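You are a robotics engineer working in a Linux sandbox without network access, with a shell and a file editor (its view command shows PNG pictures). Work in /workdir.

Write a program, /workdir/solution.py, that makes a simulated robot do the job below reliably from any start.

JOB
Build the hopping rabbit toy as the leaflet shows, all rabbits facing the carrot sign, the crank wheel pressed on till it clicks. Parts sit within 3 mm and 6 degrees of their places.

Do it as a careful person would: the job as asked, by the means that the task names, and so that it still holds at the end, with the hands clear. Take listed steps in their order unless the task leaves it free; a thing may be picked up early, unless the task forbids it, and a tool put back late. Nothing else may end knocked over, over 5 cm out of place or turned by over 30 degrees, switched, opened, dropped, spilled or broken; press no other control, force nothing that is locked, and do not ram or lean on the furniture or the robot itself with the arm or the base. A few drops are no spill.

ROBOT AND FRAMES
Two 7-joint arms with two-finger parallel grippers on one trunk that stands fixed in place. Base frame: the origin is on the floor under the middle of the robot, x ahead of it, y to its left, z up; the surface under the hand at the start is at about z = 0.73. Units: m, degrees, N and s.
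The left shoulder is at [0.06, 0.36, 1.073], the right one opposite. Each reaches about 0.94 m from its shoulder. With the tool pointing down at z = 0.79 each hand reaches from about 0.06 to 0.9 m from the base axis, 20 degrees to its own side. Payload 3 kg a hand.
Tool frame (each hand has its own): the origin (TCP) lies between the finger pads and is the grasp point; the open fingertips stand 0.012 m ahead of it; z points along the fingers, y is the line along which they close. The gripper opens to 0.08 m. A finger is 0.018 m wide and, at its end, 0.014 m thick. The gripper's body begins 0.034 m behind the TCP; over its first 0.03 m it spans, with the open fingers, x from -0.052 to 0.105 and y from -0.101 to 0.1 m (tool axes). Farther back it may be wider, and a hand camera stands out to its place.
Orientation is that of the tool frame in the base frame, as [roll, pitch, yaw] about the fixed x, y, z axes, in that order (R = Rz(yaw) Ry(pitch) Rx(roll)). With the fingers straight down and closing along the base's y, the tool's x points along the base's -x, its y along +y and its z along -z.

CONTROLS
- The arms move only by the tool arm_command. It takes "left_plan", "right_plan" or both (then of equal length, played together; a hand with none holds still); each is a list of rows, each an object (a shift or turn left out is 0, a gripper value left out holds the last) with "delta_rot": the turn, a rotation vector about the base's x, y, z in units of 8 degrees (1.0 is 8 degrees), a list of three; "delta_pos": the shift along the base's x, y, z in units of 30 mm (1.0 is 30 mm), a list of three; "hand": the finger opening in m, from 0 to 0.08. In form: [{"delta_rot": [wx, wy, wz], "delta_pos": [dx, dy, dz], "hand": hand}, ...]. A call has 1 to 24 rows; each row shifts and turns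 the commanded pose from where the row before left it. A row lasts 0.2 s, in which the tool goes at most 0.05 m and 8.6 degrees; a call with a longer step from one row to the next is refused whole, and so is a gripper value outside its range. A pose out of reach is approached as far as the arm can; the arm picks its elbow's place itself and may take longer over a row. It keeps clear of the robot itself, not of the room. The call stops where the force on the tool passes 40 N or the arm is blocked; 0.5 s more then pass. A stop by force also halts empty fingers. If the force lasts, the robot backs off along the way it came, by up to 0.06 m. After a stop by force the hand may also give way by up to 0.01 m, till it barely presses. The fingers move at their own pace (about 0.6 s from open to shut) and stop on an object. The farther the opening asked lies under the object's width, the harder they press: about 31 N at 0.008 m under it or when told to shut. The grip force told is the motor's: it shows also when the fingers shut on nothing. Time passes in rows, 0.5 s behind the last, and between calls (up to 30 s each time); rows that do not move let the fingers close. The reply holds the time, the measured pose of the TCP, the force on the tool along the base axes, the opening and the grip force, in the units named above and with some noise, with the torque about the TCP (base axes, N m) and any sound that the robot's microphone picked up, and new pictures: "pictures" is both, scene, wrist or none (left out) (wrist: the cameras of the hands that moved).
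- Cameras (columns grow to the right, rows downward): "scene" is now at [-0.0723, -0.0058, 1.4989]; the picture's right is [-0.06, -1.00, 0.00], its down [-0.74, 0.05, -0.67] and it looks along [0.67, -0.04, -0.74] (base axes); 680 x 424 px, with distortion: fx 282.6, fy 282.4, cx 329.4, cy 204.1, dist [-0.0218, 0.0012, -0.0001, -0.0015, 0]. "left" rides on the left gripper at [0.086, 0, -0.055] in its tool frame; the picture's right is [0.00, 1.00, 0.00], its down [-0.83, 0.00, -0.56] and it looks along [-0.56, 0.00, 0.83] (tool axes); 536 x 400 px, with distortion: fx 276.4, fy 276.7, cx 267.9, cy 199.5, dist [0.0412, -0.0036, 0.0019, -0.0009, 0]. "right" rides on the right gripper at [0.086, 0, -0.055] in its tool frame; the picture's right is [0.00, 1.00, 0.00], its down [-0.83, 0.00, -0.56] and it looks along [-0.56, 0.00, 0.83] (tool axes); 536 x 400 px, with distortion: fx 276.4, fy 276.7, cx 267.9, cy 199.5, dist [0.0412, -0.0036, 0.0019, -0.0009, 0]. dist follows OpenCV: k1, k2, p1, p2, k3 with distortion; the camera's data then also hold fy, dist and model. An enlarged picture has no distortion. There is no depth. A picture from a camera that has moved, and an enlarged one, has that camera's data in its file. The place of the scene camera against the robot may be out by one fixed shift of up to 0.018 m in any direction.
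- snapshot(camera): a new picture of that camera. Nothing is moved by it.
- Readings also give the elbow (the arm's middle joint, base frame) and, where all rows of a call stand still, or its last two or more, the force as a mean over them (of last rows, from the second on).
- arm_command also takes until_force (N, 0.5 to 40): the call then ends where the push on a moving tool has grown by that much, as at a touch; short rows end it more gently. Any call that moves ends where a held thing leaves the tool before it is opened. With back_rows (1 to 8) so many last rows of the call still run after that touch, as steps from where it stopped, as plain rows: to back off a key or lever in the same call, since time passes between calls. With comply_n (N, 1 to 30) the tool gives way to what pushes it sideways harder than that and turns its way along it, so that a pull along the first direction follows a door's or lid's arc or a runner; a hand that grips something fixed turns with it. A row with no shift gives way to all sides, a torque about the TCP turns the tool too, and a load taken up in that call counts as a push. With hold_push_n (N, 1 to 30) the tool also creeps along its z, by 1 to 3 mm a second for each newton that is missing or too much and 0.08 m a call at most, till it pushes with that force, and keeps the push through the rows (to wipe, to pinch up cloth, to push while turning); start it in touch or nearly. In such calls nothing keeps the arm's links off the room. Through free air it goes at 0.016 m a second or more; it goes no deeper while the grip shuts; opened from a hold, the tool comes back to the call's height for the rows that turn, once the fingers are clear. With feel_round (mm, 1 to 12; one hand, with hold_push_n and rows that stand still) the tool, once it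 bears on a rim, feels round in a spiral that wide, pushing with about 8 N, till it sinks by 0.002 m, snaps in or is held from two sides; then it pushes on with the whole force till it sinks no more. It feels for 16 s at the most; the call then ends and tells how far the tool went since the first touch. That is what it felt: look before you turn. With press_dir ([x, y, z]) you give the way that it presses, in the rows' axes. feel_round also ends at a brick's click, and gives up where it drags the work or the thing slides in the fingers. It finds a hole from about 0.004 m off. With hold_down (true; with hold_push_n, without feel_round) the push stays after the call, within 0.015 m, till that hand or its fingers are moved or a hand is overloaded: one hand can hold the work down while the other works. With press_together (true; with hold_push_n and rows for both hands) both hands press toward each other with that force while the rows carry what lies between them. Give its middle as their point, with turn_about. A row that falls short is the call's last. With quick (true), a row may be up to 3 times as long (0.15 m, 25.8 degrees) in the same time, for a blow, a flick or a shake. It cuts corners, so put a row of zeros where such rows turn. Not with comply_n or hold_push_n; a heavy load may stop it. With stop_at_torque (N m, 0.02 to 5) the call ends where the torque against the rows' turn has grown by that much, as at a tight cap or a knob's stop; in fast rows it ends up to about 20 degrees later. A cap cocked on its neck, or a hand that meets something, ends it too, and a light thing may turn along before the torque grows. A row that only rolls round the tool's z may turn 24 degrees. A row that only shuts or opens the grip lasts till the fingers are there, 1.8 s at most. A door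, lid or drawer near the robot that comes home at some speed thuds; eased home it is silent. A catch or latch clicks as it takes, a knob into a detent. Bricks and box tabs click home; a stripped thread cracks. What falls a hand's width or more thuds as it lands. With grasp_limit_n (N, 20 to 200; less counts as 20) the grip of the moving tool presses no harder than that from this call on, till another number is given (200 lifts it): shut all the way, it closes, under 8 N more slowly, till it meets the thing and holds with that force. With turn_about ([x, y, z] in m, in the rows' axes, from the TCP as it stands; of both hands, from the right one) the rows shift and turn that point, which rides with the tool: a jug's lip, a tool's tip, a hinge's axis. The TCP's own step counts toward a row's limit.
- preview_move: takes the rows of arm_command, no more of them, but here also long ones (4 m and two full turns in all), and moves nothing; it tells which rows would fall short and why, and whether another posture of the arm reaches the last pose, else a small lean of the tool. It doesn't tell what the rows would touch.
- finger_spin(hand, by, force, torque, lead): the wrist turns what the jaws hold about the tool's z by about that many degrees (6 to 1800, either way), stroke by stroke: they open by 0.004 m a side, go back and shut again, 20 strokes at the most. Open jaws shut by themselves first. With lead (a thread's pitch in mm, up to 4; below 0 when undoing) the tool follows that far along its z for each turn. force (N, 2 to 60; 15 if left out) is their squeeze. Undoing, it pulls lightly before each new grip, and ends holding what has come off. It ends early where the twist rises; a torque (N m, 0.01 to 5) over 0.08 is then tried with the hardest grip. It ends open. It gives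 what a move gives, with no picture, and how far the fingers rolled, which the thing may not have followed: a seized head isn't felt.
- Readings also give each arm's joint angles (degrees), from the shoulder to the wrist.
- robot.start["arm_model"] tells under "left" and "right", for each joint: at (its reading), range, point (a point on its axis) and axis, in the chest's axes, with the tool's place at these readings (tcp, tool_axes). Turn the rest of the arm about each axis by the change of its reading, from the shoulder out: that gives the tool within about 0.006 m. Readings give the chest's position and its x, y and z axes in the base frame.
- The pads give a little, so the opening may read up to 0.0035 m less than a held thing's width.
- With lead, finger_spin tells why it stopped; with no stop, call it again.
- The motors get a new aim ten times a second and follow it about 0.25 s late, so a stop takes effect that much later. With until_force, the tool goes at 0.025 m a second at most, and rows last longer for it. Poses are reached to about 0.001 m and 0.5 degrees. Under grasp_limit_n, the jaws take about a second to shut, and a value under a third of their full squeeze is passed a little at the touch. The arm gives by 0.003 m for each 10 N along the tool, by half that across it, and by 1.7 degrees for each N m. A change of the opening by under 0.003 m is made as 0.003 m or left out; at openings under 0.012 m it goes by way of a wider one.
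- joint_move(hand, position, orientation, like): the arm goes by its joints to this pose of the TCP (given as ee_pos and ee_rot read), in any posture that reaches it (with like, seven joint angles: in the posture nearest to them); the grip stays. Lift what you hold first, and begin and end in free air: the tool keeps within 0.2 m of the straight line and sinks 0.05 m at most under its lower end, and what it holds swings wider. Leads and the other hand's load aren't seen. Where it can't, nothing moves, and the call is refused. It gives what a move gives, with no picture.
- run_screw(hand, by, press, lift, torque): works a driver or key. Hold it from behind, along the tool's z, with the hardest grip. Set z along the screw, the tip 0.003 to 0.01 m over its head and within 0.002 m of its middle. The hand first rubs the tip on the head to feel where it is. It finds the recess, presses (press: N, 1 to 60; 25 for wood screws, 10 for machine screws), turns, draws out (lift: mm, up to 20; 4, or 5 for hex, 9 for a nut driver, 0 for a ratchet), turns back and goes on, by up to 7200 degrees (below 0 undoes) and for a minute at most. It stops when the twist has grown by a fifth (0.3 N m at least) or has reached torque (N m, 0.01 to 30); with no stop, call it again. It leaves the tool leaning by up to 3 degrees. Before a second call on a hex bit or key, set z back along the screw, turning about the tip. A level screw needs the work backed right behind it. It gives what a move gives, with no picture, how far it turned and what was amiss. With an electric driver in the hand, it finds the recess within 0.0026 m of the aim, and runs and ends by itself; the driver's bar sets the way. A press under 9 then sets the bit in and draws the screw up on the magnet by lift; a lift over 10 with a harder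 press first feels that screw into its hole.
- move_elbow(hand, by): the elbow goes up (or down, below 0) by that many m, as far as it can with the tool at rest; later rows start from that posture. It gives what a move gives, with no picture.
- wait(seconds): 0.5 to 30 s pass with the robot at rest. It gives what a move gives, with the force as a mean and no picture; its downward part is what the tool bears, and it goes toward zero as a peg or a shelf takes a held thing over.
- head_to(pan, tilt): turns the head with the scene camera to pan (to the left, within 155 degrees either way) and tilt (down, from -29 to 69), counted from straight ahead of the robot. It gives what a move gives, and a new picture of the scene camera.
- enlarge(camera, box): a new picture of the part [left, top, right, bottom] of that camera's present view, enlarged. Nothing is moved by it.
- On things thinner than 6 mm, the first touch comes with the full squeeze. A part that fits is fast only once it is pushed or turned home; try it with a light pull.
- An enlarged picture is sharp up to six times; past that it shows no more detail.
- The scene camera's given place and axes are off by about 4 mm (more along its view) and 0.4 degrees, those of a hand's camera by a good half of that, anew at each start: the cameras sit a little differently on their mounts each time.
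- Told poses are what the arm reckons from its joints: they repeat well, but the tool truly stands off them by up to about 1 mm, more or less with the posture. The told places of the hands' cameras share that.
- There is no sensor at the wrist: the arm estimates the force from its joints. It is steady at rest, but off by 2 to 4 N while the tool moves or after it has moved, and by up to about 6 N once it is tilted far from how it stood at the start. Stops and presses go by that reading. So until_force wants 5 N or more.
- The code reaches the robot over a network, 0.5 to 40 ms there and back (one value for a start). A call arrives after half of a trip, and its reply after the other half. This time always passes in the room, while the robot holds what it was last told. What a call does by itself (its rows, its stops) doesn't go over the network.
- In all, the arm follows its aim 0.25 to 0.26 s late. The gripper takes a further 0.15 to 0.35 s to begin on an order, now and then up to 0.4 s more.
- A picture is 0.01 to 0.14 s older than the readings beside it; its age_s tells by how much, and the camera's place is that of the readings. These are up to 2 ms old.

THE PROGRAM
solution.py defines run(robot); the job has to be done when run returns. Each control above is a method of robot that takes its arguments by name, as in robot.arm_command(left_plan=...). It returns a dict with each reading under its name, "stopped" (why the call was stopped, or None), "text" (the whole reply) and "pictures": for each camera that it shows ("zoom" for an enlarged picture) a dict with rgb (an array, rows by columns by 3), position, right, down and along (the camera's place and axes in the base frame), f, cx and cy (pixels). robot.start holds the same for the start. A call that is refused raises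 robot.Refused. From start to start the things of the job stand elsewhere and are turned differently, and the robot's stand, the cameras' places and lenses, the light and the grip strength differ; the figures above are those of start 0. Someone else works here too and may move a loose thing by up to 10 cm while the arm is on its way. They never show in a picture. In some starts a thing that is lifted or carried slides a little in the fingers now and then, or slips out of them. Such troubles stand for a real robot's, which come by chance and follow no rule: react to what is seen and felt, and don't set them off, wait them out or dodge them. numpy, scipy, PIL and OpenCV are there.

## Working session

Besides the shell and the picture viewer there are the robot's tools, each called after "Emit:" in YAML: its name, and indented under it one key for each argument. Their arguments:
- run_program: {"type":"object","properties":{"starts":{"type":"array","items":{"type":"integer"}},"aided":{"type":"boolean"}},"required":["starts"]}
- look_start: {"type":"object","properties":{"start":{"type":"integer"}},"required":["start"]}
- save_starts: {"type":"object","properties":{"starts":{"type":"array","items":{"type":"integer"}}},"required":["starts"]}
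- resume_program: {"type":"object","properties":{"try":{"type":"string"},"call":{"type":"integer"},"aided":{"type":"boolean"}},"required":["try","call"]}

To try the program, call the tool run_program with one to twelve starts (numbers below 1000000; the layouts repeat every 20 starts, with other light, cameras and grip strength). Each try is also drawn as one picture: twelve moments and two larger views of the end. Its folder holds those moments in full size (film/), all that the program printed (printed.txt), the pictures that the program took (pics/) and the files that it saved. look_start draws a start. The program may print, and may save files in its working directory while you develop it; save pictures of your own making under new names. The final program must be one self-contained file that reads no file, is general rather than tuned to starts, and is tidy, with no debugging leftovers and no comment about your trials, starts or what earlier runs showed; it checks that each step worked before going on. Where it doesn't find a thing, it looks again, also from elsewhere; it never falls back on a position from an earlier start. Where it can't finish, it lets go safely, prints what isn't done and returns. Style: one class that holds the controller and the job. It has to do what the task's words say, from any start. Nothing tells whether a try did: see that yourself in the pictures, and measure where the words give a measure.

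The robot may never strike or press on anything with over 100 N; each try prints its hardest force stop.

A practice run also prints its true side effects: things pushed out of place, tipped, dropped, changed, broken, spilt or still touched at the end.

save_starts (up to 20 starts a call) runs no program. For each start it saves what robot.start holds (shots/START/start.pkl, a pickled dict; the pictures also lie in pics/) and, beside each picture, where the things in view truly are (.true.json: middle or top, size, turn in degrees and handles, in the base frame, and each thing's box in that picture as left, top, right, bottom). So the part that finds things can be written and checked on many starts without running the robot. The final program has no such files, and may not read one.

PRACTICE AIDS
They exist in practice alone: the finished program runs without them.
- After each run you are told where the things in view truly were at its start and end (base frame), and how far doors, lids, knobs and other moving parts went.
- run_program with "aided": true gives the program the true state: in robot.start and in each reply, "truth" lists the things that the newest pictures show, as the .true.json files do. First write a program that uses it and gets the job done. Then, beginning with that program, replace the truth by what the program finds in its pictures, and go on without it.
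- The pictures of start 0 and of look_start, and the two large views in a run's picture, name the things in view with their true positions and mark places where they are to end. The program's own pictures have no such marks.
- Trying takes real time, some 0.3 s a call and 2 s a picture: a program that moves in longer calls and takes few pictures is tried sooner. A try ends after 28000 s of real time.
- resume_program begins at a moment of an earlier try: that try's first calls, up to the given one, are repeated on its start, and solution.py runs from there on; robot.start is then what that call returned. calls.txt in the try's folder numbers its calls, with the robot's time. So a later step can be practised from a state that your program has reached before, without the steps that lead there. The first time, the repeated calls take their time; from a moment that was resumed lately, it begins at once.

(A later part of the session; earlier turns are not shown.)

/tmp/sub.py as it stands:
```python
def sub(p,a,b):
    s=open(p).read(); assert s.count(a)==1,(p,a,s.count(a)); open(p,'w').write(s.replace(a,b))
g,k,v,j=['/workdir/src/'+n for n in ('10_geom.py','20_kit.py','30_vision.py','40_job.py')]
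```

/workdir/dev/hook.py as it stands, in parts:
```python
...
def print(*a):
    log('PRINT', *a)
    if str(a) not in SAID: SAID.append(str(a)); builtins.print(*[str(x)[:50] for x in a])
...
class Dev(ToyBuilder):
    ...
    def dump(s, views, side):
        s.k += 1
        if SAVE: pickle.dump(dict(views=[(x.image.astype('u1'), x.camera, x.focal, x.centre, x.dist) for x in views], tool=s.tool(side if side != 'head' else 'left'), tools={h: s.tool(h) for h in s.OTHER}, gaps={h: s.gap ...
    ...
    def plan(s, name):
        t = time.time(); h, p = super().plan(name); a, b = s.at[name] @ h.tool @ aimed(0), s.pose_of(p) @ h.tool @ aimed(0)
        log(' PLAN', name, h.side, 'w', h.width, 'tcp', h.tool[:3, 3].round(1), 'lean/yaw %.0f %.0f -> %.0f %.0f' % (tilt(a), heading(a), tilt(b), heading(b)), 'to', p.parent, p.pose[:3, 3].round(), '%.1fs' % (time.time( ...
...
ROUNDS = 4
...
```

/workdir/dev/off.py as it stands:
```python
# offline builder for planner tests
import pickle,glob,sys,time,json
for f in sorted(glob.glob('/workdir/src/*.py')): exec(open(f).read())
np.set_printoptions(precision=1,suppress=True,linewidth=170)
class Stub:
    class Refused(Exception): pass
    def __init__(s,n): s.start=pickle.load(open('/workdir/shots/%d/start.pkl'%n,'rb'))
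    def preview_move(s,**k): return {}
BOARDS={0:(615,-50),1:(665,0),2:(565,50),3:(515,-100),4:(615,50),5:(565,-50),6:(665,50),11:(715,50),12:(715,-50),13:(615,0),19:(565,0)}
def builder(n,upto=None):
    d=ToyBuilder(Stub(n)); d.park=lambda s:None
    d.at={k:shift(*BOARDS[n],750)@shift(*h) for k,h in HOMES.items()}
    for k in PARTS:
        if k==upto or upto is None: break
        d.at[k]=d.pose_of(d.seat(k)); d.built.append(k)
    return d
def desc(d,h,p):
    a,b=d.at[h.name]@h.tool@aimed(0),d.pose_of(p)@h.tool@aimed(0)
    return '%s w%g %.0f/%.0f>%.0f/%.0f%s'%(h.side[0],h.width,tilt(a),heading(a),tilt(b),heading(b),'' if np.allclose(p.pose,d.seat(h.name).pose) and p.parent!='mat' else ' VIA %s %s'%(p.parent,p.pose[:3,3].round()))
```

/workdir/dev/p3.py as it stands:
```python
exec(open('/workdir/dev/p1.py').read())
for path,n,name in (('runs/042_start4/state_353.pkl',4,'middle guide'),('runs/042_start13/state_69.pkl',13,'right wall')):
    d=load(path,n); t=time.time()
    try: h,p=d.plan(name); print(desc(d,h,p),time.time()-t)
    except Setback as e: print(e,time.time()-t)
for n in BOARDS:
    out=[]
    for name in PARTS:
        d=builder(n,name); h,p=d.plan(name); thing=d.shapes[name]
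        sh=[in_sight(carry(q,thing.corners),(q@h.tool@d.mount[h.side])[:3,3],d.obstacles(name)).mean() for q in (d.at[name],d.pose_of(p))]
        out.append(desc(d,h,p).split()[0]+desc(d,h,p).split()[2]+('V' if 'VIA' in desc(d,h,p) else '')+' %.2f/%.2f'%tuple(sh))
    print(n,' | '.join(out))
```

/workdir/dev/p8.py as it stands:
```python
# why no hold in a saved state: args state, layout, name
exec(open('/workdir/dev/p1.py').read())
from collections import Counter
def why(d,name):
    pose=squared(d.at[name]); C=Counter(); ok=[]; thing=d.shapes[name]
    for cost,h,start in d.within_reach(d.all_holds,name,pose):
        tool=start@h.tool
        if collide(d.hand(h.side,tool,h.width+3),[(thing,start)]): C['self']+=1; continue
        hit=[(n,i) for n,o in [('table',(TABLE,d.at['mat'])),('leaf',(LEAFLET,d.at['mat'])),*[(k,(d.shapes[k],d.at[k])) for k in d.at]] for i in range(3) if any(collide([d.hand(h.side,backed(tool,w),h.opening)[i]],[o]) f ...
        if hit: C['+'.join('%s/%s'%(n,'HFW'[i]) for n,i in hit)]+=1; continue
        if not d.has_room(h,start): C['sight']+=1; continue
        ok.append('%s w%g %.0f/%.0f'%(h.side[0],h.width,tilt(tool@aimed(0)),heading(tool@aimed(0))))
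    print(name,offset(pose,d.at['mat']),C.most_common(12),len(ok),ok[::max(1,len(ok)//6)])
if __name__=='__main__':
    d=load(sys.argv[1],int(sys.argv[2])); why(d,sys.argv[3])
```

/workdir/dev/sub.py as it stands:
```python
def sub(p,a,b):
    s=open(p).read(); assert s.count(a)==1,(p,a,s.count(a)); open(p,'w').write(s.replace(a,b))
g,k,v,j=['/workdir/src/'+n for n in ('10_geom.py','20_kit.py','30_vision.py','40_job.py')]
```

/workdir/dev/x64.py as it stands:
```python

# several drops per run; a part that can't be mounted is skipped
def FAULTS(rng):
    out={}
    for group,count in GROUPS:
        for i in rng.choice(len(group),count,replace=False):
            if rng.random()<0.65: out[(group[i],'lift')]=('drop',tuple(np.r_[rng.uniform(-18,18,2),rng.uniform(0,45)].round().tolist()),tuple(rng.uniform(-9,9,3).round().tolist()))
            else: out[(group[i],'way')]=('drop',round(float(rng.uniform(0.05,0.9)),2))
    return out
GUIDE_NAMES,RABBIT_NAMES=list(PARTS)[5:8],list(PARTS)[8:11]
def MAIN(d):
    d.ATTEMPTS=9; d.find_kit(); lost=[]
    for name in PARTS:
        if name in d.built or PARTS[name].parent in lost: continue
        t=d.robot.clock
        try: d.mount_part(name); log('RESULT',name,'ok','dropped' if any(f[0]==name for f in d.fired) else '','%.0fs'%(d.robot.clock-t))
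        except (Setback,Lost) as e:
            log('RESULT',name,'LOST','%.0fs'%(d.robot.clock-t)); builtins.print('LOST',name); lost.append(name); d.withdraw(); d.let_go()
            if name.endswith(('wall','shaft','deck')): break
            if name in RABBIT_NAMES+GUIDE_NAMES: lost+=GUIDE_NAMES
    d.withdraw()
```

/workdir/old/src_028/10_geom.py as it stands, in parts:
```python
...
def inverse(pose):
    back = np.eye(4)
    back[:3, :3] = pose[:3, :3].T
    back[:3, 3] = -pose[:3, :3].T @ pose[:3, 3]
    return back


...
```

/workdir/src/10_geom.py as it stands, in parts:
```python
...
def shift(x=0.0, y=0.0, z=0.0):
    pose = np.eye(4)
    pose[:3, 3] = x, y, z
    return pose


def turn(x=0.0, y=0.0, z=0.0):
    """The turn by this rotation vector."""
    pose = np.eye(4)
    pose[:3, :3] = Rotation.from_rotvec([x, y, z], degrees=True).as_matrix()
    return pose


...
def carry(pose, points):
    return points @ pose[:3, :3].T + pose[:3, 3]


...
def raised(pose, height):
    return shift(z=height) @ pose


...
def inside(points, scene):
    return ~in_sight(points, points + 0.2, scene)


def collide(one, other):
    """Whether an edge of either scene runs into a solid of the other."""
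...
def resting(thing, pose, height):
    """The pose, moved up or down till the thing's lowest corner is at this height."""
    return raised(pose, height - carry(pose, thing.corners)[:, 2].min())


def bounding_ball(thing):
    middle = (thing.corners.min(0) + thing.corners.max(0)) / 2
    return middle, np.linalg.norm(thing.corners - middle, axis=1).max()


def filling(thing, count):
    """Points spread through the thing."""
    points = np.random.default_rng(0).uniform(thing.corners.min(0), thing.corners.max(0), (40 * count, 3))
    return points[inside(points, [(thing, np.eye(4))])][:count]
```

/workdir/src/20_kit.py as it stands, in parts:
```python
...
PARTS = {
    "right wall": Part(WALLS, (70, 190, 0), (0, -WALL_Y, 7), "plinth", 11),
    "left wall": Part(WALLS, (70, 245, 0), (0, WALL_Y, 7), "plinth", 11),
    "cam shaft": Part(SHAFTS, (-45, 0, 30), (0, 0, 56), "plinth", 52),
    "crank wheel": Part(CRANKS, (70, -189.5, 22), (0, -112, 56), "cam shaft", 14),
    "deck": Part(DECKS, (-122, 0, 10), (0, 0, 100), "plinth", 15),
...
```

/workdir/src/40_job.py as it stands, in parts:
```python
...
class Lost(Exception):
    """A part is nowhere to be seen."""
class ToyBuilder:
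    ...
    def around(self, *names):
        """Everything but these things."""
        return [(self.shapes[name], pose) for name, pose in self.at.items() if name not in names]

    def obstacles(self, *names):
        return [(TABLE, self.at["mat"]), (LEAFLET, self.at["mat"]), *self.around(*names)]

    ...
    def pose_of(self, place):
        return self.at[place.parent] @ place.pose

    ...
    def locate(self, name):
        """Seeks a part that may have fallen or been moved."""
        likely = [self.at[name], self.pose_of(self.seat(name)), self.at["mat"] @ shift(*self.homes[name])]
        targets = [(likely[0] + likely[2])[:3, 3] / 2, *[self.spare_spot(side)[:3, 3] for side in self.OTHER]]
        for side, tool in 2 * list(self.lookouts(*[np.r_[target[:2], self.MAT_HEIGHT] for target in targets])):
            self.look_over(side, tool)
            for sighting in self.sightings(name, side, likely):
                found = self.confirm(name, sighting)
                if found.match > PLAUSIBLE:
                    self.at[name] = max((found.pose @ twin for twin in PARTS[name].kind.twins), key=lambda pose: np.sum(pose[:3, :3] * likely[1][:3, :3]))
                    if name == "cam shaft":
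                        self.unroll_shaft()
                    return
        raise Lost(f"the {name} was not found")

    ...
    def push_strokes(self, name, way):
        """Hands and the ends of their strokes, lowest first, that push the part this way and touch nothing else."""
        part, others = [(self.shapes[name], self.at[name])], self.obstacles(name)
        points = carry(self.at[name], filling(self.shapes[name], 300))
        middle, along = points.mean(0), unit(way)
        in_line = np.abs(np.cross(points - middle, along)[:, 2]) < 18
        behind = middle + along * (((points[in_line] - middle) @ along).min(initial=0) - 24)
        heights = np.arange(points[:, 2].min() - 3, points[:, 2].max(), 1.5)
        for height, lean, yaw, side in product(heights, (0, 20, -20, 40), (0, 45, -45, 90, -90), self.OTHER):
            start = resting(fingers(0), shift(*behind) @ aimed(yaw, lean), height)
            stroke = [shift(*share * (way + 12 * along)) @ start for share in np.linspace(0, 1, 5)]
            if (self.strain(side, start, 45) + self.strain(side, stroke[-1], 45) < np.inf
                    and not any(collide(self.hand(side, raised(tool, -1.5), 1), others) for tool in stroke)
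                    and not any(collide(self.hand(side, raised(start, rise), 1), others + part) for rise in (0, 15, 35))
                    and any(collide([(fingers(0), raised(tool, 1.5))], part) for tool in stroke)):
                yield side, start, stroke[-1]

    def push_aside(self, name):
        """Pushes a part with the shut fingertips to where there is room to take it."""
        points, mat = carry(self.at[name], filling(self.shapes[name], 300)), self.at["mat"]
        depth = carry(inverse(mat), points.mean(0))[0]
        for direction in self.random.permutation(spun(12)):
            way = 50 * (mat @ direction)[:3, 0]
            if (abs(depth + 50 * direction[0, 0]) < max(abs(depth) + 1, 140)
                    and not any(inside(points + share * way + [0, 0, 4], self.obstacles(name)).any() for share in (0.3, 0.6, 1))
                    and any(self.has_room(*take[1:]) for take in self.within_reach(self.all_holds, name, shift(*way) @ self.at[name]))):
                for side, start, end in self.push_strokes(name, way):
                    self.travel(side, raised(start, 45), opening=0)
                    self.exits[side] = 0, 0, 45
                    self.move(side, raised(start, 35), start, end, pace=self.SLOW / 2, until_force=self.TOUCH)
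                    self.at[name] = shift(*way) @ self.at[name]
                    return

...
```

View /workdir/pics/t.png

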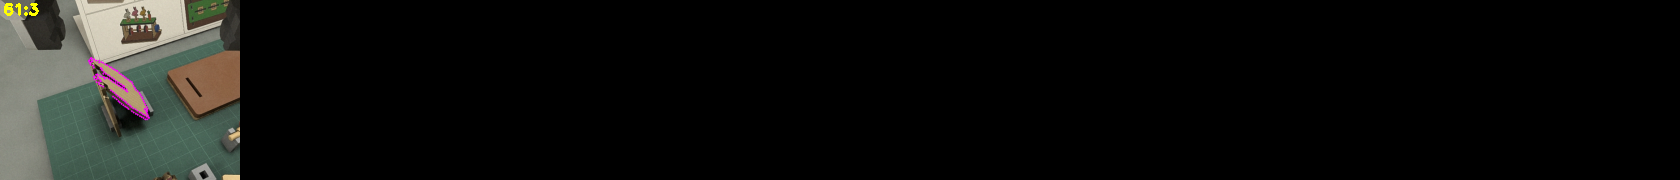

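```bash
cd /workdir && python - <<'E'
exec(open('/workdir/dev/sub.py').read())
sub(j,"and not any(inside(points + share * way + [0, 0, 4], self.obstacles(name)).any() for share in (0.3, 0.6, 1))","and all(inside(points + share * way + [0, 0, 4], self.obstacles(name)).mean() < 0.02 for share in (0.3, 0.6, 1))")
E
cat > dev/p10.py <<'E'
# planner coverage on random lying poses: args seed, seconds
exec(open('/workdir/dev/off.py').read())
rng=np.random.default_rng(int(sys.argv[1])); T=time.time()
RESTS={'wall':[(90,0,0)],'wheel':[(-90,0,0),(125,0,0),(0,0,0)],'guide':[(0,90,0),(0,90,0),(0,180,0)],'rabbit':[(0,90,0),(0,-90,0)],'sign':[(0,90,0)]}
names=[n for n in PARTS if n.split()[-1] in RESTS]
def case():
    name=names[rng.integers(len(names))]; n=list(BOARDS)[rng.integers(len(BOARDS))]; d=builder(n,name); R=RESTS[name.split()[-1]]; thing=d.shapes[name]; mid=bounding_ball(thing)[0]
    home,seat=d.at[name][:3,3],d.pose_of(d.seat(name))[:3,3]
    while True:
        c=home+(seat-home)*rng.uniform(0,1)**3+rng.normal(0,40,3)
        p=resting(thing,shift(*c)@turn(z=rng.uniform(0,360))@turn(*R[rng.integers(len(R))])@shift(*-mid),750)
        rel=carry(inverse(d.at['mat'])@p,mid)
        if abs(rel[0])<150 and abs(rel[1])<340 and not collide([(thing,raised(p,0.5))],d.around(name)) and not inside(carry(raised(p,.5),filling(thing,100)),d.around(name)).any(): break
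    d.at[name]=p; return d,name,n,rel
if __name__=='__main__':
  while time.time()-T<float(sys.argv[2]):
    d,name,n,rel=case(); p=d.at[name]; t=time.time(); d.travel=d.move=lambda *a,**k:None
    try: r='ok '+desc(d,*d.plan(name))
    except Setback as e:
        r='PUSH' if (d.at[name]!=p).any() else 'NONE'; pickle.dump((name,n,p),open('/tmp/case_%s_%s_%d.pkl'%(r,name.split()[-1],rel[1]),'wb'))
    print(r[:4].strip(),name,'L%d'%n,rel.round(),'%.0fs'%(time.time()-t),r[3:],flush=True)
E
rm -f /tmp/case_*; timeout 570 python dev/p10.py 1 480 > /tmp/a.txt 2>&1 & timeout 570 python dev/p10.py 2 480 > /tmp/b.txt 2>&1; wait; cat /tmp/a.txt /tmp/b.txt | awk '{print $1,$3}' | sort | uniq -c | tr '\n' ';'; echo; grep -hv '^ok' /tmp/a.txt /tmp/b.txt | sort -k3,3
```

```text
      2 NONE guide;      1 NONE rabbit;      2 NONE sign;     19 NONE wall;      1 PUSH guide;      4 PUSH rabbit;      2 PUSH sign;      3 PUSH wall;      3 PUSH wheel;     13 ok carrot;     18 ok crank;     35 ok left;     16 ok middle;      8 ok pink;     18 ok right;     19 ok white;     13 ok yellow;
NONE left guide L3 [ -32. -126.   11.] 16s E
NONE right guide L19 [  43. -142.   11.] 16s E
PUSH left guide L5 [-18. -80.  13.] 7s H
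NONE yellow rabbit L6 [ -3. 156.   4.] 11s E
PUSH white rabbit L11 [-29. 237.   4.] 12s H
PUSH white rabbit L12 [-103.  147.    4.] 31s H
PUSH white rabbit L12 [-121.  129.    4.] 27s H
PUSH white rabbit L6 [-27.  29.   4.] 13s H
NONE carrot sign L11 [  86. -173.    3.] 1s E
NONE carrot sign L5 [ 124. -171.    3.] 2s E
PUSH carrot sign L3 [  85. -314.    3.] 1s H
PUSH carrot sign L3 [ 130. -199.    3.] 2s H
NONE left wall L0 [ -5. 267.   3.] 7s E
NONE left wall L2 [ -4. 192.   3.] 2s E
NONE right wall L0 [ -9. 203.   3.] 3s E
NONE right wall L0 [ 23. 292.   3.] 3s E
NONE right wall L0 [148. 158.   3.] 0s E
NONE right wall L1 [-11. 169.   3.] 2s E
NONE right wall L1 [-19. 159.   3.] 3s E
NONE right wall L1 [139. 172.   3.] 0s E
NONE right wall L12 [  0. 215.   3.] 3s E
NONE right wall L13 [-16. 173.   3.] 2s E
NONE right wall L13 [137. 190.   3.] 1s E
NONE right wall L19 [139. 204.   3.] 2s E
NONE right wall L19 [146. 168.   3.] 1s E
NONE right wall L19 [147. 167.   3.] 1s E
NONE right wall L2 [  7. 210.   3.] 3s E
NONE right wall L2 [140. 238.   3.] 3s E
NONE right wall L3 [138. 193.   3.] 3s E
NONE right wall L5 [134. 175.   3.] 1s E
NONE right wall L5 [150. 194.   3.] 1s E
PUSH left wall L0 [147. 188.   3.] 2s H
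PUSH left wall L12 [ 53. 299.   3.] 2s H
PUSH left wall L13 [ -2. 289.   3.] 5s H
PUSH crank wheel L0 [  42. -259.   22.] 2s H
PUSH crank wheel L2 [ 141. -268.   22.] 4s H
PUSH crank wheel L2 [ 144. -200.   22.] 3s H
```

```bash
cd /workdir && python - <<'E'
exec(open('/workdir/dev/sub.py').read())
sub(j,"(0, 20, -20, 40), (0, 45","(0, 20, -20, 45, -40), (0, 45")
sub(j,'''        targets = [(likely[0] + likely[2])[:3, 3] / 2, *[self''','''        targets = [likely[0][:3, 3] + np.clip((likely[2] - likely[0])[:3, 3] / 2, -150, 150), *[self''')
E
./mk.sh "GROUPS=[(GUIDE_NAMES,0)]" dev/x64.py; timeout 200 python dev/smoke.py 12 q; timeout 200 python dev/p3.py > /tmp/a.txt 2>&1; grep -c . /tmp/a.txt; grep -ci -e none -e 'no hand' -e Error /tmp/a.txt; head -c 1500 /tmp/a.txt;  ./mk.sh "GROUPS=[(GUIDE_NAMES,1),(RABBIT_NAMES,1),(['carrot sign'],1),(['crank wheel'],1),(['left wall','right wall'],1),(['deck','cam shaft'],1)]" dev/x64.py
```

```text
built 13 calls 407 clock 385.2
13
0
l w22 15/-0>15/-90 VIA mat [-40. 490.  -9.] 3.722259998321533
r w12 30/90>60/90 1.3554911613464355
0 l0/0>0/0 1.00/0.93 | l0/0>0/0 1.00/0.93 | l0/-90>0/-90 1.00/0.82 | r15/-90>15/-90 1.00/0.31 | l0/-90>0/-90 1.00/0.90 | r0/0>0/0 0.86/0.79 | r0/0>0/0 0.86/0.79 | r0/0>0/0 0.86/0.79 | l15/-90>15/-90 0.90/0.90 | l15/-90>15/-90 0.90/0.90 | l15/-90>15/-90 0.90/0.90 | r30/90>30/90 1.00/0.79
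1 l0/0>0/0 1.00/0.93 | l0/0>0/0 1.00/0.93 | l0/-90>0/-90 1.00/0.82 | r15/-90>15/-90 1.00/0.31 | l0/-90>0/-90 1.00/0.90 | r0/0>0/0 0.86/0.79 | r0/0>0/0 0.86/0.79 | r0/0>0/0 0.86/0.79 | l15/-90>15/-90 0.90/0.90 | l15/-90>15/-90 0.90/0.90 | l15/-90>15/-90 0.90/0.90 | r30/90>30/90 1.00/0.79
2 l0/0>0/0 1.00/0.93 | l0/0>0/0 1.00/0.93 | l0/-90>0/-90 1.00/0.82 | r15/-90>15/-90 1.00/0.31 | l0/-90>0/-90 1.00/0.90 | r0/0>0/0 0.86/0.79 | r0/0>0/0 0.86/0.79 | r0/0>0/0 0.86/0.79 | l15/-90>15/-90 0.90/0.90 | l15/-90>15/-90 0.90/0.90 | l15/-90>15/-90 0.90/0.90 | r30/90>30/90 1.00/0.79
3 l0/0>0/0 1.00/0.93 | l0/0>0/0 1.00/0.93 | l0/-90>0/-90 1.00/0.82 | r15/-90>15/-90 1.00/0.31 | l0/-90>0/-90 1.00/0.90 | r0/0>0/0 0.86/0.79 | r0/0>0/0 0.86/0.79 | r0/0>0/0 0.86/0.79 | l15/-90>15/-90 0.90/0.90 | l15/-90>15/-90 0.90/0.90 | l15/-90>15/-90 0.90/0.90 | r30/90>30/90 1.00/0.79
4 l0/0>0/0 1.00/0.93 | l0/0>0/0 1.00/0.93 | l0/-90>0/-90 1.00/0.82 | r15/-90>15/-90 1.00/0.31 | l0/-90>0/-90 1.00/0.90 | r0/0>0/0 0.86/0.79 | r0/0>0/0 0.86/0.79 | r0/0>0/0 0.86/0.79 | l15/-90>15/-90 0.90/0.90 | l15/-90>15/-90 0.90/0.90 | l15/-90>15/
```

```bash
cd /workdir && tail -n 7 /tmp/a.txt | sed 's/ [01]\.[0-9][0-9]\/[01]\.[0-9][0-9]//g'
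```

```text
4 l0/0>0/0 | l0/0>0/0 | l0/-90>0/-90 | r15/-90>15/-90 | l0/-90>0/-90 | r0/0>0/0 | r0/0>0/0 | r0/0>0/0 | l15/-90>15/-90 | l15/-90>15/-90 | l15/-90>15/-90 | r30/90>30/90
5 l0/0>0/0 | l0/0>0/0 | l0/-90>0/-90 | r15/-90>15/-90 | l0/-90>0/-90 | r0/0>0/0 | r0/0>0/0 | r0/0>0/0 | l15/-90>15/-90 | l15/-90>15/-90 | l15/-90>15/-90 | r30/90>30/90
6 l0/0>0/0 | l0/0>0/0 | l0/-90>0/-90 | r15/-90>15/-90 | l0/-90>0/-90 | l0/0>0/0 | r0/0>0/0 | r0/0>0/0 | l15/-90>15/-90 | l15/-90>15/-90 | l15/-90>15/-90 | r30/90>30/90
11 l5/0>5/0 | l0/0>0/0 | l0/-90>0/-90 | r15/-90>15/-90 | l0/-90>0/-90 | l0/0>0/0 | r15/0>15/0 | r5/0>5/0 | l15/-90>15/-90 | l15/-90>15/-90 | l15/-90>15/-90 | r30/90>30/90
12 l0/0>0/0V | l0/0>0/0 | r0/90>0/90 | r15/-90>15/-90 | r0/90>0/90 | r5/0>5/0 | r0/0>0/0 | r0/0>0/0 | l40/-90>40/-90 | l25/-90>25/-90 | l15/-90>15/-90 | r30/90>30/90
13 l0/0>0/0 | l0/0>0/0 | l0/-90>0/-90 | r15/-90>15/-90 | l0/-90>0/-90 | r0/0>0/0 | r0/0>0/0 | r0/0>0/0 | l15/-90>15/-90 | l15/-90>15/-90 | l15/-90>15/-90 | r30/90>30/90
19 l0/0>0/0 | l0/0>0/0 | l0/-90>0/-90 | r15/-90>15/-90 | l0/-90>0/-90 | r0/0>0/0 | r0/0>0/0 | r0/0>0/0 | l15/-90>15/-90 | l15/-90>15/-90 | l15/-90>15/-90 | r30/90>30/90
```

Emit:
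run_program:
  starts: [211,203]
  aided: true

```text
start 211: the program ran to its end; ended at 113 s after 89 calls; force stops 0; side effects: none; picture: runs/046_start211/film.png
truly, at the start (base frame, m): end wall middle [0.785, 0.24, 0.804], turned -90.0 degrees; end wall middle [0.785, 0.295, 0.804], turned -90.0 degrees; cam shaft middle [0.67, 0.043, 0.779], turned -146.0 degrees; grass deck middle [0.593, 0.05, 0.765], turned -90.0 degrees; guide block middle [0.645, -0.135, 0.763], turned -90.0 degrees; white hopping rabbit middle [0.645, 0.22, 0.807], turned -90.0 degrees; guide block middle [0.645, -0.19, 0.763], turned -90.0 degrees; pink hopping rabbit middle [0.645, 0.292, 0.807], turned -90.0 degrees; guide block middle [0.645, -0.245, 0.763], turned -90.0 degrees; yellow hopping rabbit middle [0.645, 0.364, 0.807], turned -90.0 degrees; carrot sign middle [0.785, -0.24, 0.787], turned -90.0 degrees; crank wheel middle [0.785, -0.16, 0.772], turned 163.0 degrees; cam toy board middle [0.715, 0.05, 0.757], turned -90.0 degrees; toy plinth middle [0.775, 0.05, 0.759], turned -90.0 degrees
truly, at the end (base frame, m): end wall middle [0.777, -0.043, 0.77], turned -88.0 degrees; end wall middle [0.785, 0.295, 0.804], turned -90.0 degrees; cam shaft middle [0.67, 0.043, 0.779], turned -146.0 degrees; grass deck middle [0.593, 0.05, 0.765], turned -90.0 degrees; guide block middle [0.645, -0.135, 0.763], turned -90.0 degrees; white hopping rabbit middle [0.645, 0.22, 0.807], turned -90.0 degrees; guide block middle [0.645, -0.19, 0.763], turned -90.0 degrees; pink hopping rabbit middle [0.645, 0.292, 0.807], turned -90.0 degrees; guide block middle [0.645, -0.245, 0.763], turned -90.0 degrees; yellow hopping rabbit middle [0.645,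 0.364, 0.807], turned -90.0 degrees; carrot sign middle [0.785, -0.24, 0.787], turned -90.0 degrees; crank wheel middle [0.785, -0.16, 0.772], turned 163.0 degrees
the right wall slipped out of the fingers; trying 
LOST right wall
built 1 calls 89 clock 113.1

start 203: the program ran to its end; ended at 1346 s after 917 calls; force stops 1, the hardest at 40 N; side effects: none; picture: runs/046_start203/film.png
truly, at the start (base frame, m): end wall middle [0.585, 0.09, 0.804], turned -90.0 degrees; end wall middle [0.585, 0.145, 0.804], turned -90.0 degrees; cam shaft middle [0.47, -0.107, 0.779], turned -146.0 degrees; grass deck middle [0.393, -0.1, 0.765], turned -90.0 degrees; guide block middle [0.445, -0.285, 0.763], turned -90.0 degrees; white hopping rabbit middle [0.445, 0.07, 0.807], turned -90.0 degrees; guide block middle [0.445, -0.34, 0.763], turned -90.0 degrees; pink hopping rabbit middle [0.445, 0.142, 0.807], turned -90.0 degrees; guide block middle [0.445, -0.395, 0.763], turned -90.0 degrees; yellow hopping rabbit middle [0.445, 0.214, 0.807], turned -90.0 degrees; carrot sign middle [0.585, -0.39, 0.787], turned -90.0 degrees; crank wheel middle [0.585, -0.309, 0.772], turned 163.0 degrees; toy plinth middle [0.575, -0.1, 0.759], turned -90.0 degrees; cam toy board middle [0.515, -0.1, 0.757], turned -90.0 degrees; cam toy leaflet middle [0.817, -0.119, 0.863], turned -96.0 degrees
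truly, at the end (base frame, m): end wall middle [0.575, -0.2, 0.811], turned -90.0 degrees; end wall middle [0.575, 0.0, 0.811], turned -90.0 degrees; cam shaft middle [0.575, -0.107, 0.804], turned 180.0 degrees; grass deck middle [0.576, -0.1, 0.855], turned -90.0 degrees; guide block middle [0.576, -0.033, 0.859], turned -90.0 degrees; white hopping rabbit middle [0.577, -0.033, 0.876], turned -90.0 degrees; guide block middle [0.576, -0.087, 0.859], turned -90.0 degrees; pink hopping rabbit middle [0.575, -0.087, 0.882], turned -90.0 degrees; guide block middle [0.576, -0.142, 0.859], turned -90.0 degrees; yellow hopping rabbit middle [0.576, -0.141, 0.888], turned -90.0 degrees; carrot sign middle [0.576, -0.182, 0.884], turned -90.0 degrees; crank wheel middle [0.505, 0.386, 0.752], turned 20.0 degrees
the left wall slipped out of the fingers; trying a
the cam shaft slipped out of the fingers; trying a
the crank wheel slipped out of the fingers; trying
the crank wheel is not where it should be; trying 
the crank wheel does not sit right; trying again
LOST crank wheel
the right guide slipped out of the fingers; trying
the white rabbit slipped out of the fingers; tryin
the carrot sign slipped out of the fingers; trying
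the carrot sign does not sit right; trying again
built 12 calls 917 clock 1345.7
```

```bash
cd /workdir; ls; ls runs | tail -8; dev/lg 046_start211 170 | grep -E 'FAULT|RESULT|PLAN|PUSH|PRINT|CONFIRM|SIGHT|RECOVER|!!' | head -60
```

```text
dev
mk.sh
old
pics
runs
shots
solution.py
src
start0
tab.py
044_start62
044_start63
044_start64
044_start65
045_start200
045_start206
046_start203
046_start211
FAULTS {('left guide', 'lift'): ('drop', (9.0, 10.0, 1.0), (-2.0, 2.0, 5.0)), ('yellow rabbit', 'lift'): ('drop', (-2.0, -12.0, 39.0), (-7.0, 5.0, 9.0)), ('carrot sign', 
 PLAN right wall left w 5 tcp [-17.3 0. 83.2] lean/yaw 5 0 -> 5 0 to plinth [0. -100. 7.] 0.1s
FAULT ('right wall', 'way') ('drop', 0.82) 7 11
PRINT the right wall slipped out of the fingers; trying again
== RECOVER right wall 1 call 21
 SIGHT v009 right wall left 7.7s [69. -156. -0.]
 CONFIRM v015 right wall 16.6s match 0.08 [86.2 -127.52 16.16 38.06 17.37 -156.3] true [6.9 -48.2 43.1]
 SIGHT v016 right wall left 3.1s
 SIGHT v018 right wall right 5.4s [10. 17. 16.]
 CONFIRM v023 right wall 16.2s match 0.10 [12.32 -101.8 53.18 -36. -21.6 2.13] true [-63.8 22. 73.4]
 SIGHT v024 right wall left 10.2s [78. -141. -0.] [-202. 135. -20.] [61. 103. 14.]
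 CONFIRM v032 right wall 17.3s match 0.04 [54.64 -138.36 66.65 -128.09 65.98 12.37] true [-4.1 -17. 3.]
 CONFIRM v034 right wall 18.8s match 0.23 [-168.79 68.7 186.76 74.77 -141.38 26.54] true [-235.5 143.3 118.2]
 CONFIRM v036 right wall 13.7s match 0.08 [2.08 36.64 117.86 41.18 5.62 -12.05] true [-60.3 93.9 138.3]
RESULT right wall LOST 108s
```

```bash
cd /workdir; dev/lg 046_start203 170 | grep -E 'FAULT|RESULT|PLAN|PUSH|PRINT|CONFIRM|SIGHT|RECOVER|!!' | head -90
```

```text
FAULTS {('right guide', 'lift'): ('drop', (10.0, 13.0, 28.0), (5.0, 4.0, -5.0)), ('white rabbit', 'way'): ('drop', 0.25), ('carrot sign', 'way'): ('drop', 0.11), ('crank 
 PLAN right wall left w 5 tcp [-17. 0. 82.7] lean/yaw 0 0 -> 0 0 to plinth [0. -100. 7.] 0.2s
RESULT right wall ok 32s
 PLAN left wall left w 5 tcp [-17. 0. 82.7] lean/yaw 0 0 -> 0 -0 to plinth [0. 100. 7.] 0.2s
FAULT ('left wall', 'lift') ('drop', (-16.0, -5.0, 42.0), (-6.0, -8.0, -3.0))
PRINT the left wall slipped out of the fingers; trying again
== RECOVER left wall 1 call 58
 SIGHT v019 left wall left 7.5s [89. 199. 8.]
 CONFIRM v025 left wall 14.2s match 0.56 [67.39 242.21 16.56 89.59 6.83 7.3] true [-5. -0.1 1.1]
 PLAN left wall left w 46 tcp [0. 10.6 102.3] lean/yaw 37 -81 -> 52 -90 to plinth [0. 100. 7.] 11.3s
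RESULT left wall ok dropped 74s
 PLAN cam shaft left w 8 tcp [0. 39. 3.7] lean/yaw 0 -90 -> 0 -90 to plinth [0. 0. 56.] 0.1s
FAULT ('cam shaft', 'lift') ('drop', (-0.0, 12.0, 40.0), (4.0, 5.0, -4.0))
PRINT the cam shaft slipped out of the fingers; trying again
== RECOVER cam shaft 1 call 122
 SIGHT v039 cam shaft left 7.5s [-21. 2. -0.]
 CONFIRM v045 cam shaft 13.2s match 0.63 [-36.16 12.85 24.65 9.08 21.64 7.54] true [-1.7 -0.2 3.]
 PLAN cam shaft left w 8 tcp [0. 39. 3.7] lean/yaw 10 -84 -> 0 -90 to plinth [0. 0. 56.] 0.1s
RESULT cam shaft ok dropped 72s
 PLAN crank wheel right w 43 tcp [0. -12. -1.9] lean/yaw 15 -90 -> 15 -90 to cam shaft [0. -112. 0.] 0.1s
FAULT ('crank wheel', 'lift') ('drop', (-11.0, 13.0, 35.0), (3.0, 2.0, 8.0))
PRINT the crank wheel slipped out of the fingers; trying again
== RECOVER crank wheel 1 call 170
 SIGHT v055 crank wheel right 15.5s [87. -148. -0.] [220. -154. -20.] [-201. -55. -20.]
 CONFIRM v063 crank wheel 17.0s match 0.66 [78.73 -153.88 0.35 -17.22 118.23 -117.58] true [-0.8 0.5 0.7]
 PLAN crank wheel right w 43 tcp [0. -21.4 2.9] lean/yaw 53 -73 -> 37 45 to mat [-40. 490. 2.] 23.4s
PRINT the crank wheel is not where it should be; trying again
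== RECOVER crank wheel 1 call 205
PRINT the crank wheel is not where it should be; trying again
== RECOVER crank wheel 2 call 207
PRINT the crank wheel is not where it should be; trying again
== RECOVER crank wheel 3 call 216
PRINT the crank wheel is not where it should be; trying again
== RECOVER crank wheel 4 call 225
PRINT the crank wheel is not where it should be; trying again
== RECOVER crank wheel 5 call 234
 !! call 242 arm_command stopped in row 12 (right hand): the force on the tool changed by as much as was asked; the commanded pose now lies on the row's line, as far alon
 SIGHT v076 crank wheel right 9.7s [26. 53. 17.] [-29. -493. -20.] [20. -123. 17.]
 CONFIRM v084 crank wheel 22.1s match 0.12 [-16.32 -55.68 68.7 -81.41 39.74 87.89] true [34.1 437.5 71.1]
 CONFIRM v086 crank wheel 25.6s match 0.68 [-34.47 -490.18 -19.57 -87.02 -26.95 26.26] true [-0.3 -0.6 -0.]
 PLAN crank wheel right w 43 tcp [0.8 -21.4 2.9] lean/yaw 52 109 -> 40 -5 to mat [-40. 490. 2.] 28.6s
PRINT the crank wheel does not sit right; trying again
== RECOVER crank wheel 1 call 295
 SIGHT v092 crank wheel left 9.5s [-61. 488. 3.]* [21. -58. 17.] [-41. 494. -21.] [14. 124. 15.]
 CONFIRM v099 crank wheel 17.1s match 0.60 [-41.92 487.7 2.79 35.55 35.4 -84.71] true [-1.6 0.6 1.2]
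 PLAN crank wheel left w 43 tcp [-6.3 -16.6 10.8] lean/yaw 47 -6 -> 45 120 to mat [-40. 490. -20.] 20.5s
 PLAN crank wheel left w 43 tcp [0. -21.6 2.2] lean/yaw 38 -90 -> 53 -45 to mat [-40. 490. 2.] 41.6s
RESULT crank wheel LOST 388s
 PLAN deck left w 58 tcp [0. 22. 8.7] lean/yaw 0 -90 -> 0 -90 to plinth [0. 0. 100.] 0.1s
RESULT deck ok 40s
 PLAN left guide right w 22 tcp [0. 0. 27.7] lean/yaw 0 -0 -> 0 -0 to deck [0. 66. -4.] 0.9s
RESULT left guide ok 32s
 PLAN middle guide right w 22 tcp [0. 0. 27.7] lean/yaw 0 -0 -> 0 -0 to deck [0. 12. -4.] 0.8s
RESULT middle guide ok 28s
 PLAN right guide right w 22 tcp [0. 0. 27.7] lean/yaw 0 -0 -> 0 -0 to deck [0. -42. -4.] 0.6s
FAULT ('right guide', 'lift') ('drop', (10.0, 13.0, 28.0), (5.0, 4.0, -5.0))
PRINT the right guide slipped out of the fingers; trying again
== RECOVER right guide 1 call 459
 SIGHT v136 right guide right 10.1s [58. 13. 18.] [63. -38. 17.] [-66. -303. -0.]
 CONFIRM v144 right guide 18.7s match 0.01 [52.88 -0.86 9.55 -58.79 -10.22 -95.99] true [0.1 -1.9 -89.2]
 CONFIRM v146 right guide 20.5s match 0.00 [57.79 -32.02 19.91 9.48 113.7 -17.02] true [9.1 -48.5 -96.5]
 CONFIRM v148 right guide 16.3s match 0.47 [-66.07 -287.44 12.07 35.53 -41.72 20.27] true [-2.2 -1.9 1.7]
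 PLAN right guide right w 22 tcp [3.2 0. 32.3] lean/yaw 54 22 -> 0 0 to deck [0. -42. -4.] 17.3s
RESULT right guide ok dropped 106s
 PLAN yellow rabbit left w 5 tcp [-0. -1. 88.1] lean/yaw 15 -90 -> 15 -90 to right guide [0. 0. -14.] 0.2s
RESULT yellow rabbit ok 38s
 PLAN pink rabbit left w 5 tcp [-0. -1. 88.1] lean/yaw 15 -90 -> 15 -90 to middle guide [0. 0. -20.] 0.1s
RESULT pink rabbit ok 36s
 PLAN white rabbit left w 5 tcp [-0. -1. 88.1] lean/yaw 15 -90 -> 15 -90 to left guide [0. 0. -26.] 0.2s
FAULT ('white rabbit', 'way') ('drop', 0.25) 1 10
PRINT the white rabbit slipped out of the fingers; trying again
== RECOVER white rabbit 1 call 598
 SIGHT v178 white rabbit left 11.7s [-70. 171. 56.]* [-25. 155. -0.] [33. 56. 104.] [32. 2. 103.]
 CONFIRM v185 white rabbit 16.7s match 0.41 [-69.33 170.03 -0.36 -0.03 -0.43 2.95] true [-0.3 0.8 -0.1]
 PLAN white rabbit left w 5 tcp [-0. -1. 88.1] lean/yaw 15 -87 -> 15 -90 to left guide [0. 0. -26.] 0.2s
RESULT white rabbit ok dropped 70s
 PLAN carrot sign right w 5 tcp [-0. -1.8 50.2] lean/yaw 30 90 -> 30 90 to deck [0. -82. -3.] 0.2s
FAULT ('carrot sign', 'way') ('drop', 0.11) 1 14
PRINT the carrot sign slipped out of the fingers; trying again
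== RECOVER carrot sign 1 call 663
 SIGHT v199 carrot sign right 13.4s [55. 36. 18.] [39. -304. -0.] [54. -27. 18.]
 CONFIRM v207 carrot sign 19.6s match 0.18 [37.21 48.39 39.72 69.7 -89.13 73.1] true [5.6 315.7 21.8]
 CONFIRM v209 carrot sign 19.6s match 0.57 [64.76 -288.75 17.98 18.03 -101.33 19.15] true [0.7 -2. -0.3]
 PLAN carrot sign right w 21 tcp [-12.4 0. 42.] lean/yaw 27 24 -> 15 45 to mat [-40. 490. -18.] 10.7s
PRINT the carrot sign does not sit right; trying again
== RECOVER carrot sign 1 call 713
 SIGHT v215 carrot sign left 7.0s [-69. 463. -15.]* [21. -55. 18.] [-70. 461. -20.] [13. 122. 15.]
 CONFIRM v221 carrot sign 15.4s match 0.59 [-40.5 487.53 -15.98 31.52 -86.2 33.56] true [-1.8 0.3 2.5]
 PLAN carrot sign left w 21 tcp [-9. -0. 43.] lean/yaw 1 42 -> 0 90 to mat [-40. 490. -18.] 11.9s
 !! call 755 arm_command stopped in row 1 (left hand): the force on the tool passed its limit at 40 N (the readings are from after the stop); the commanded pose is now th
```

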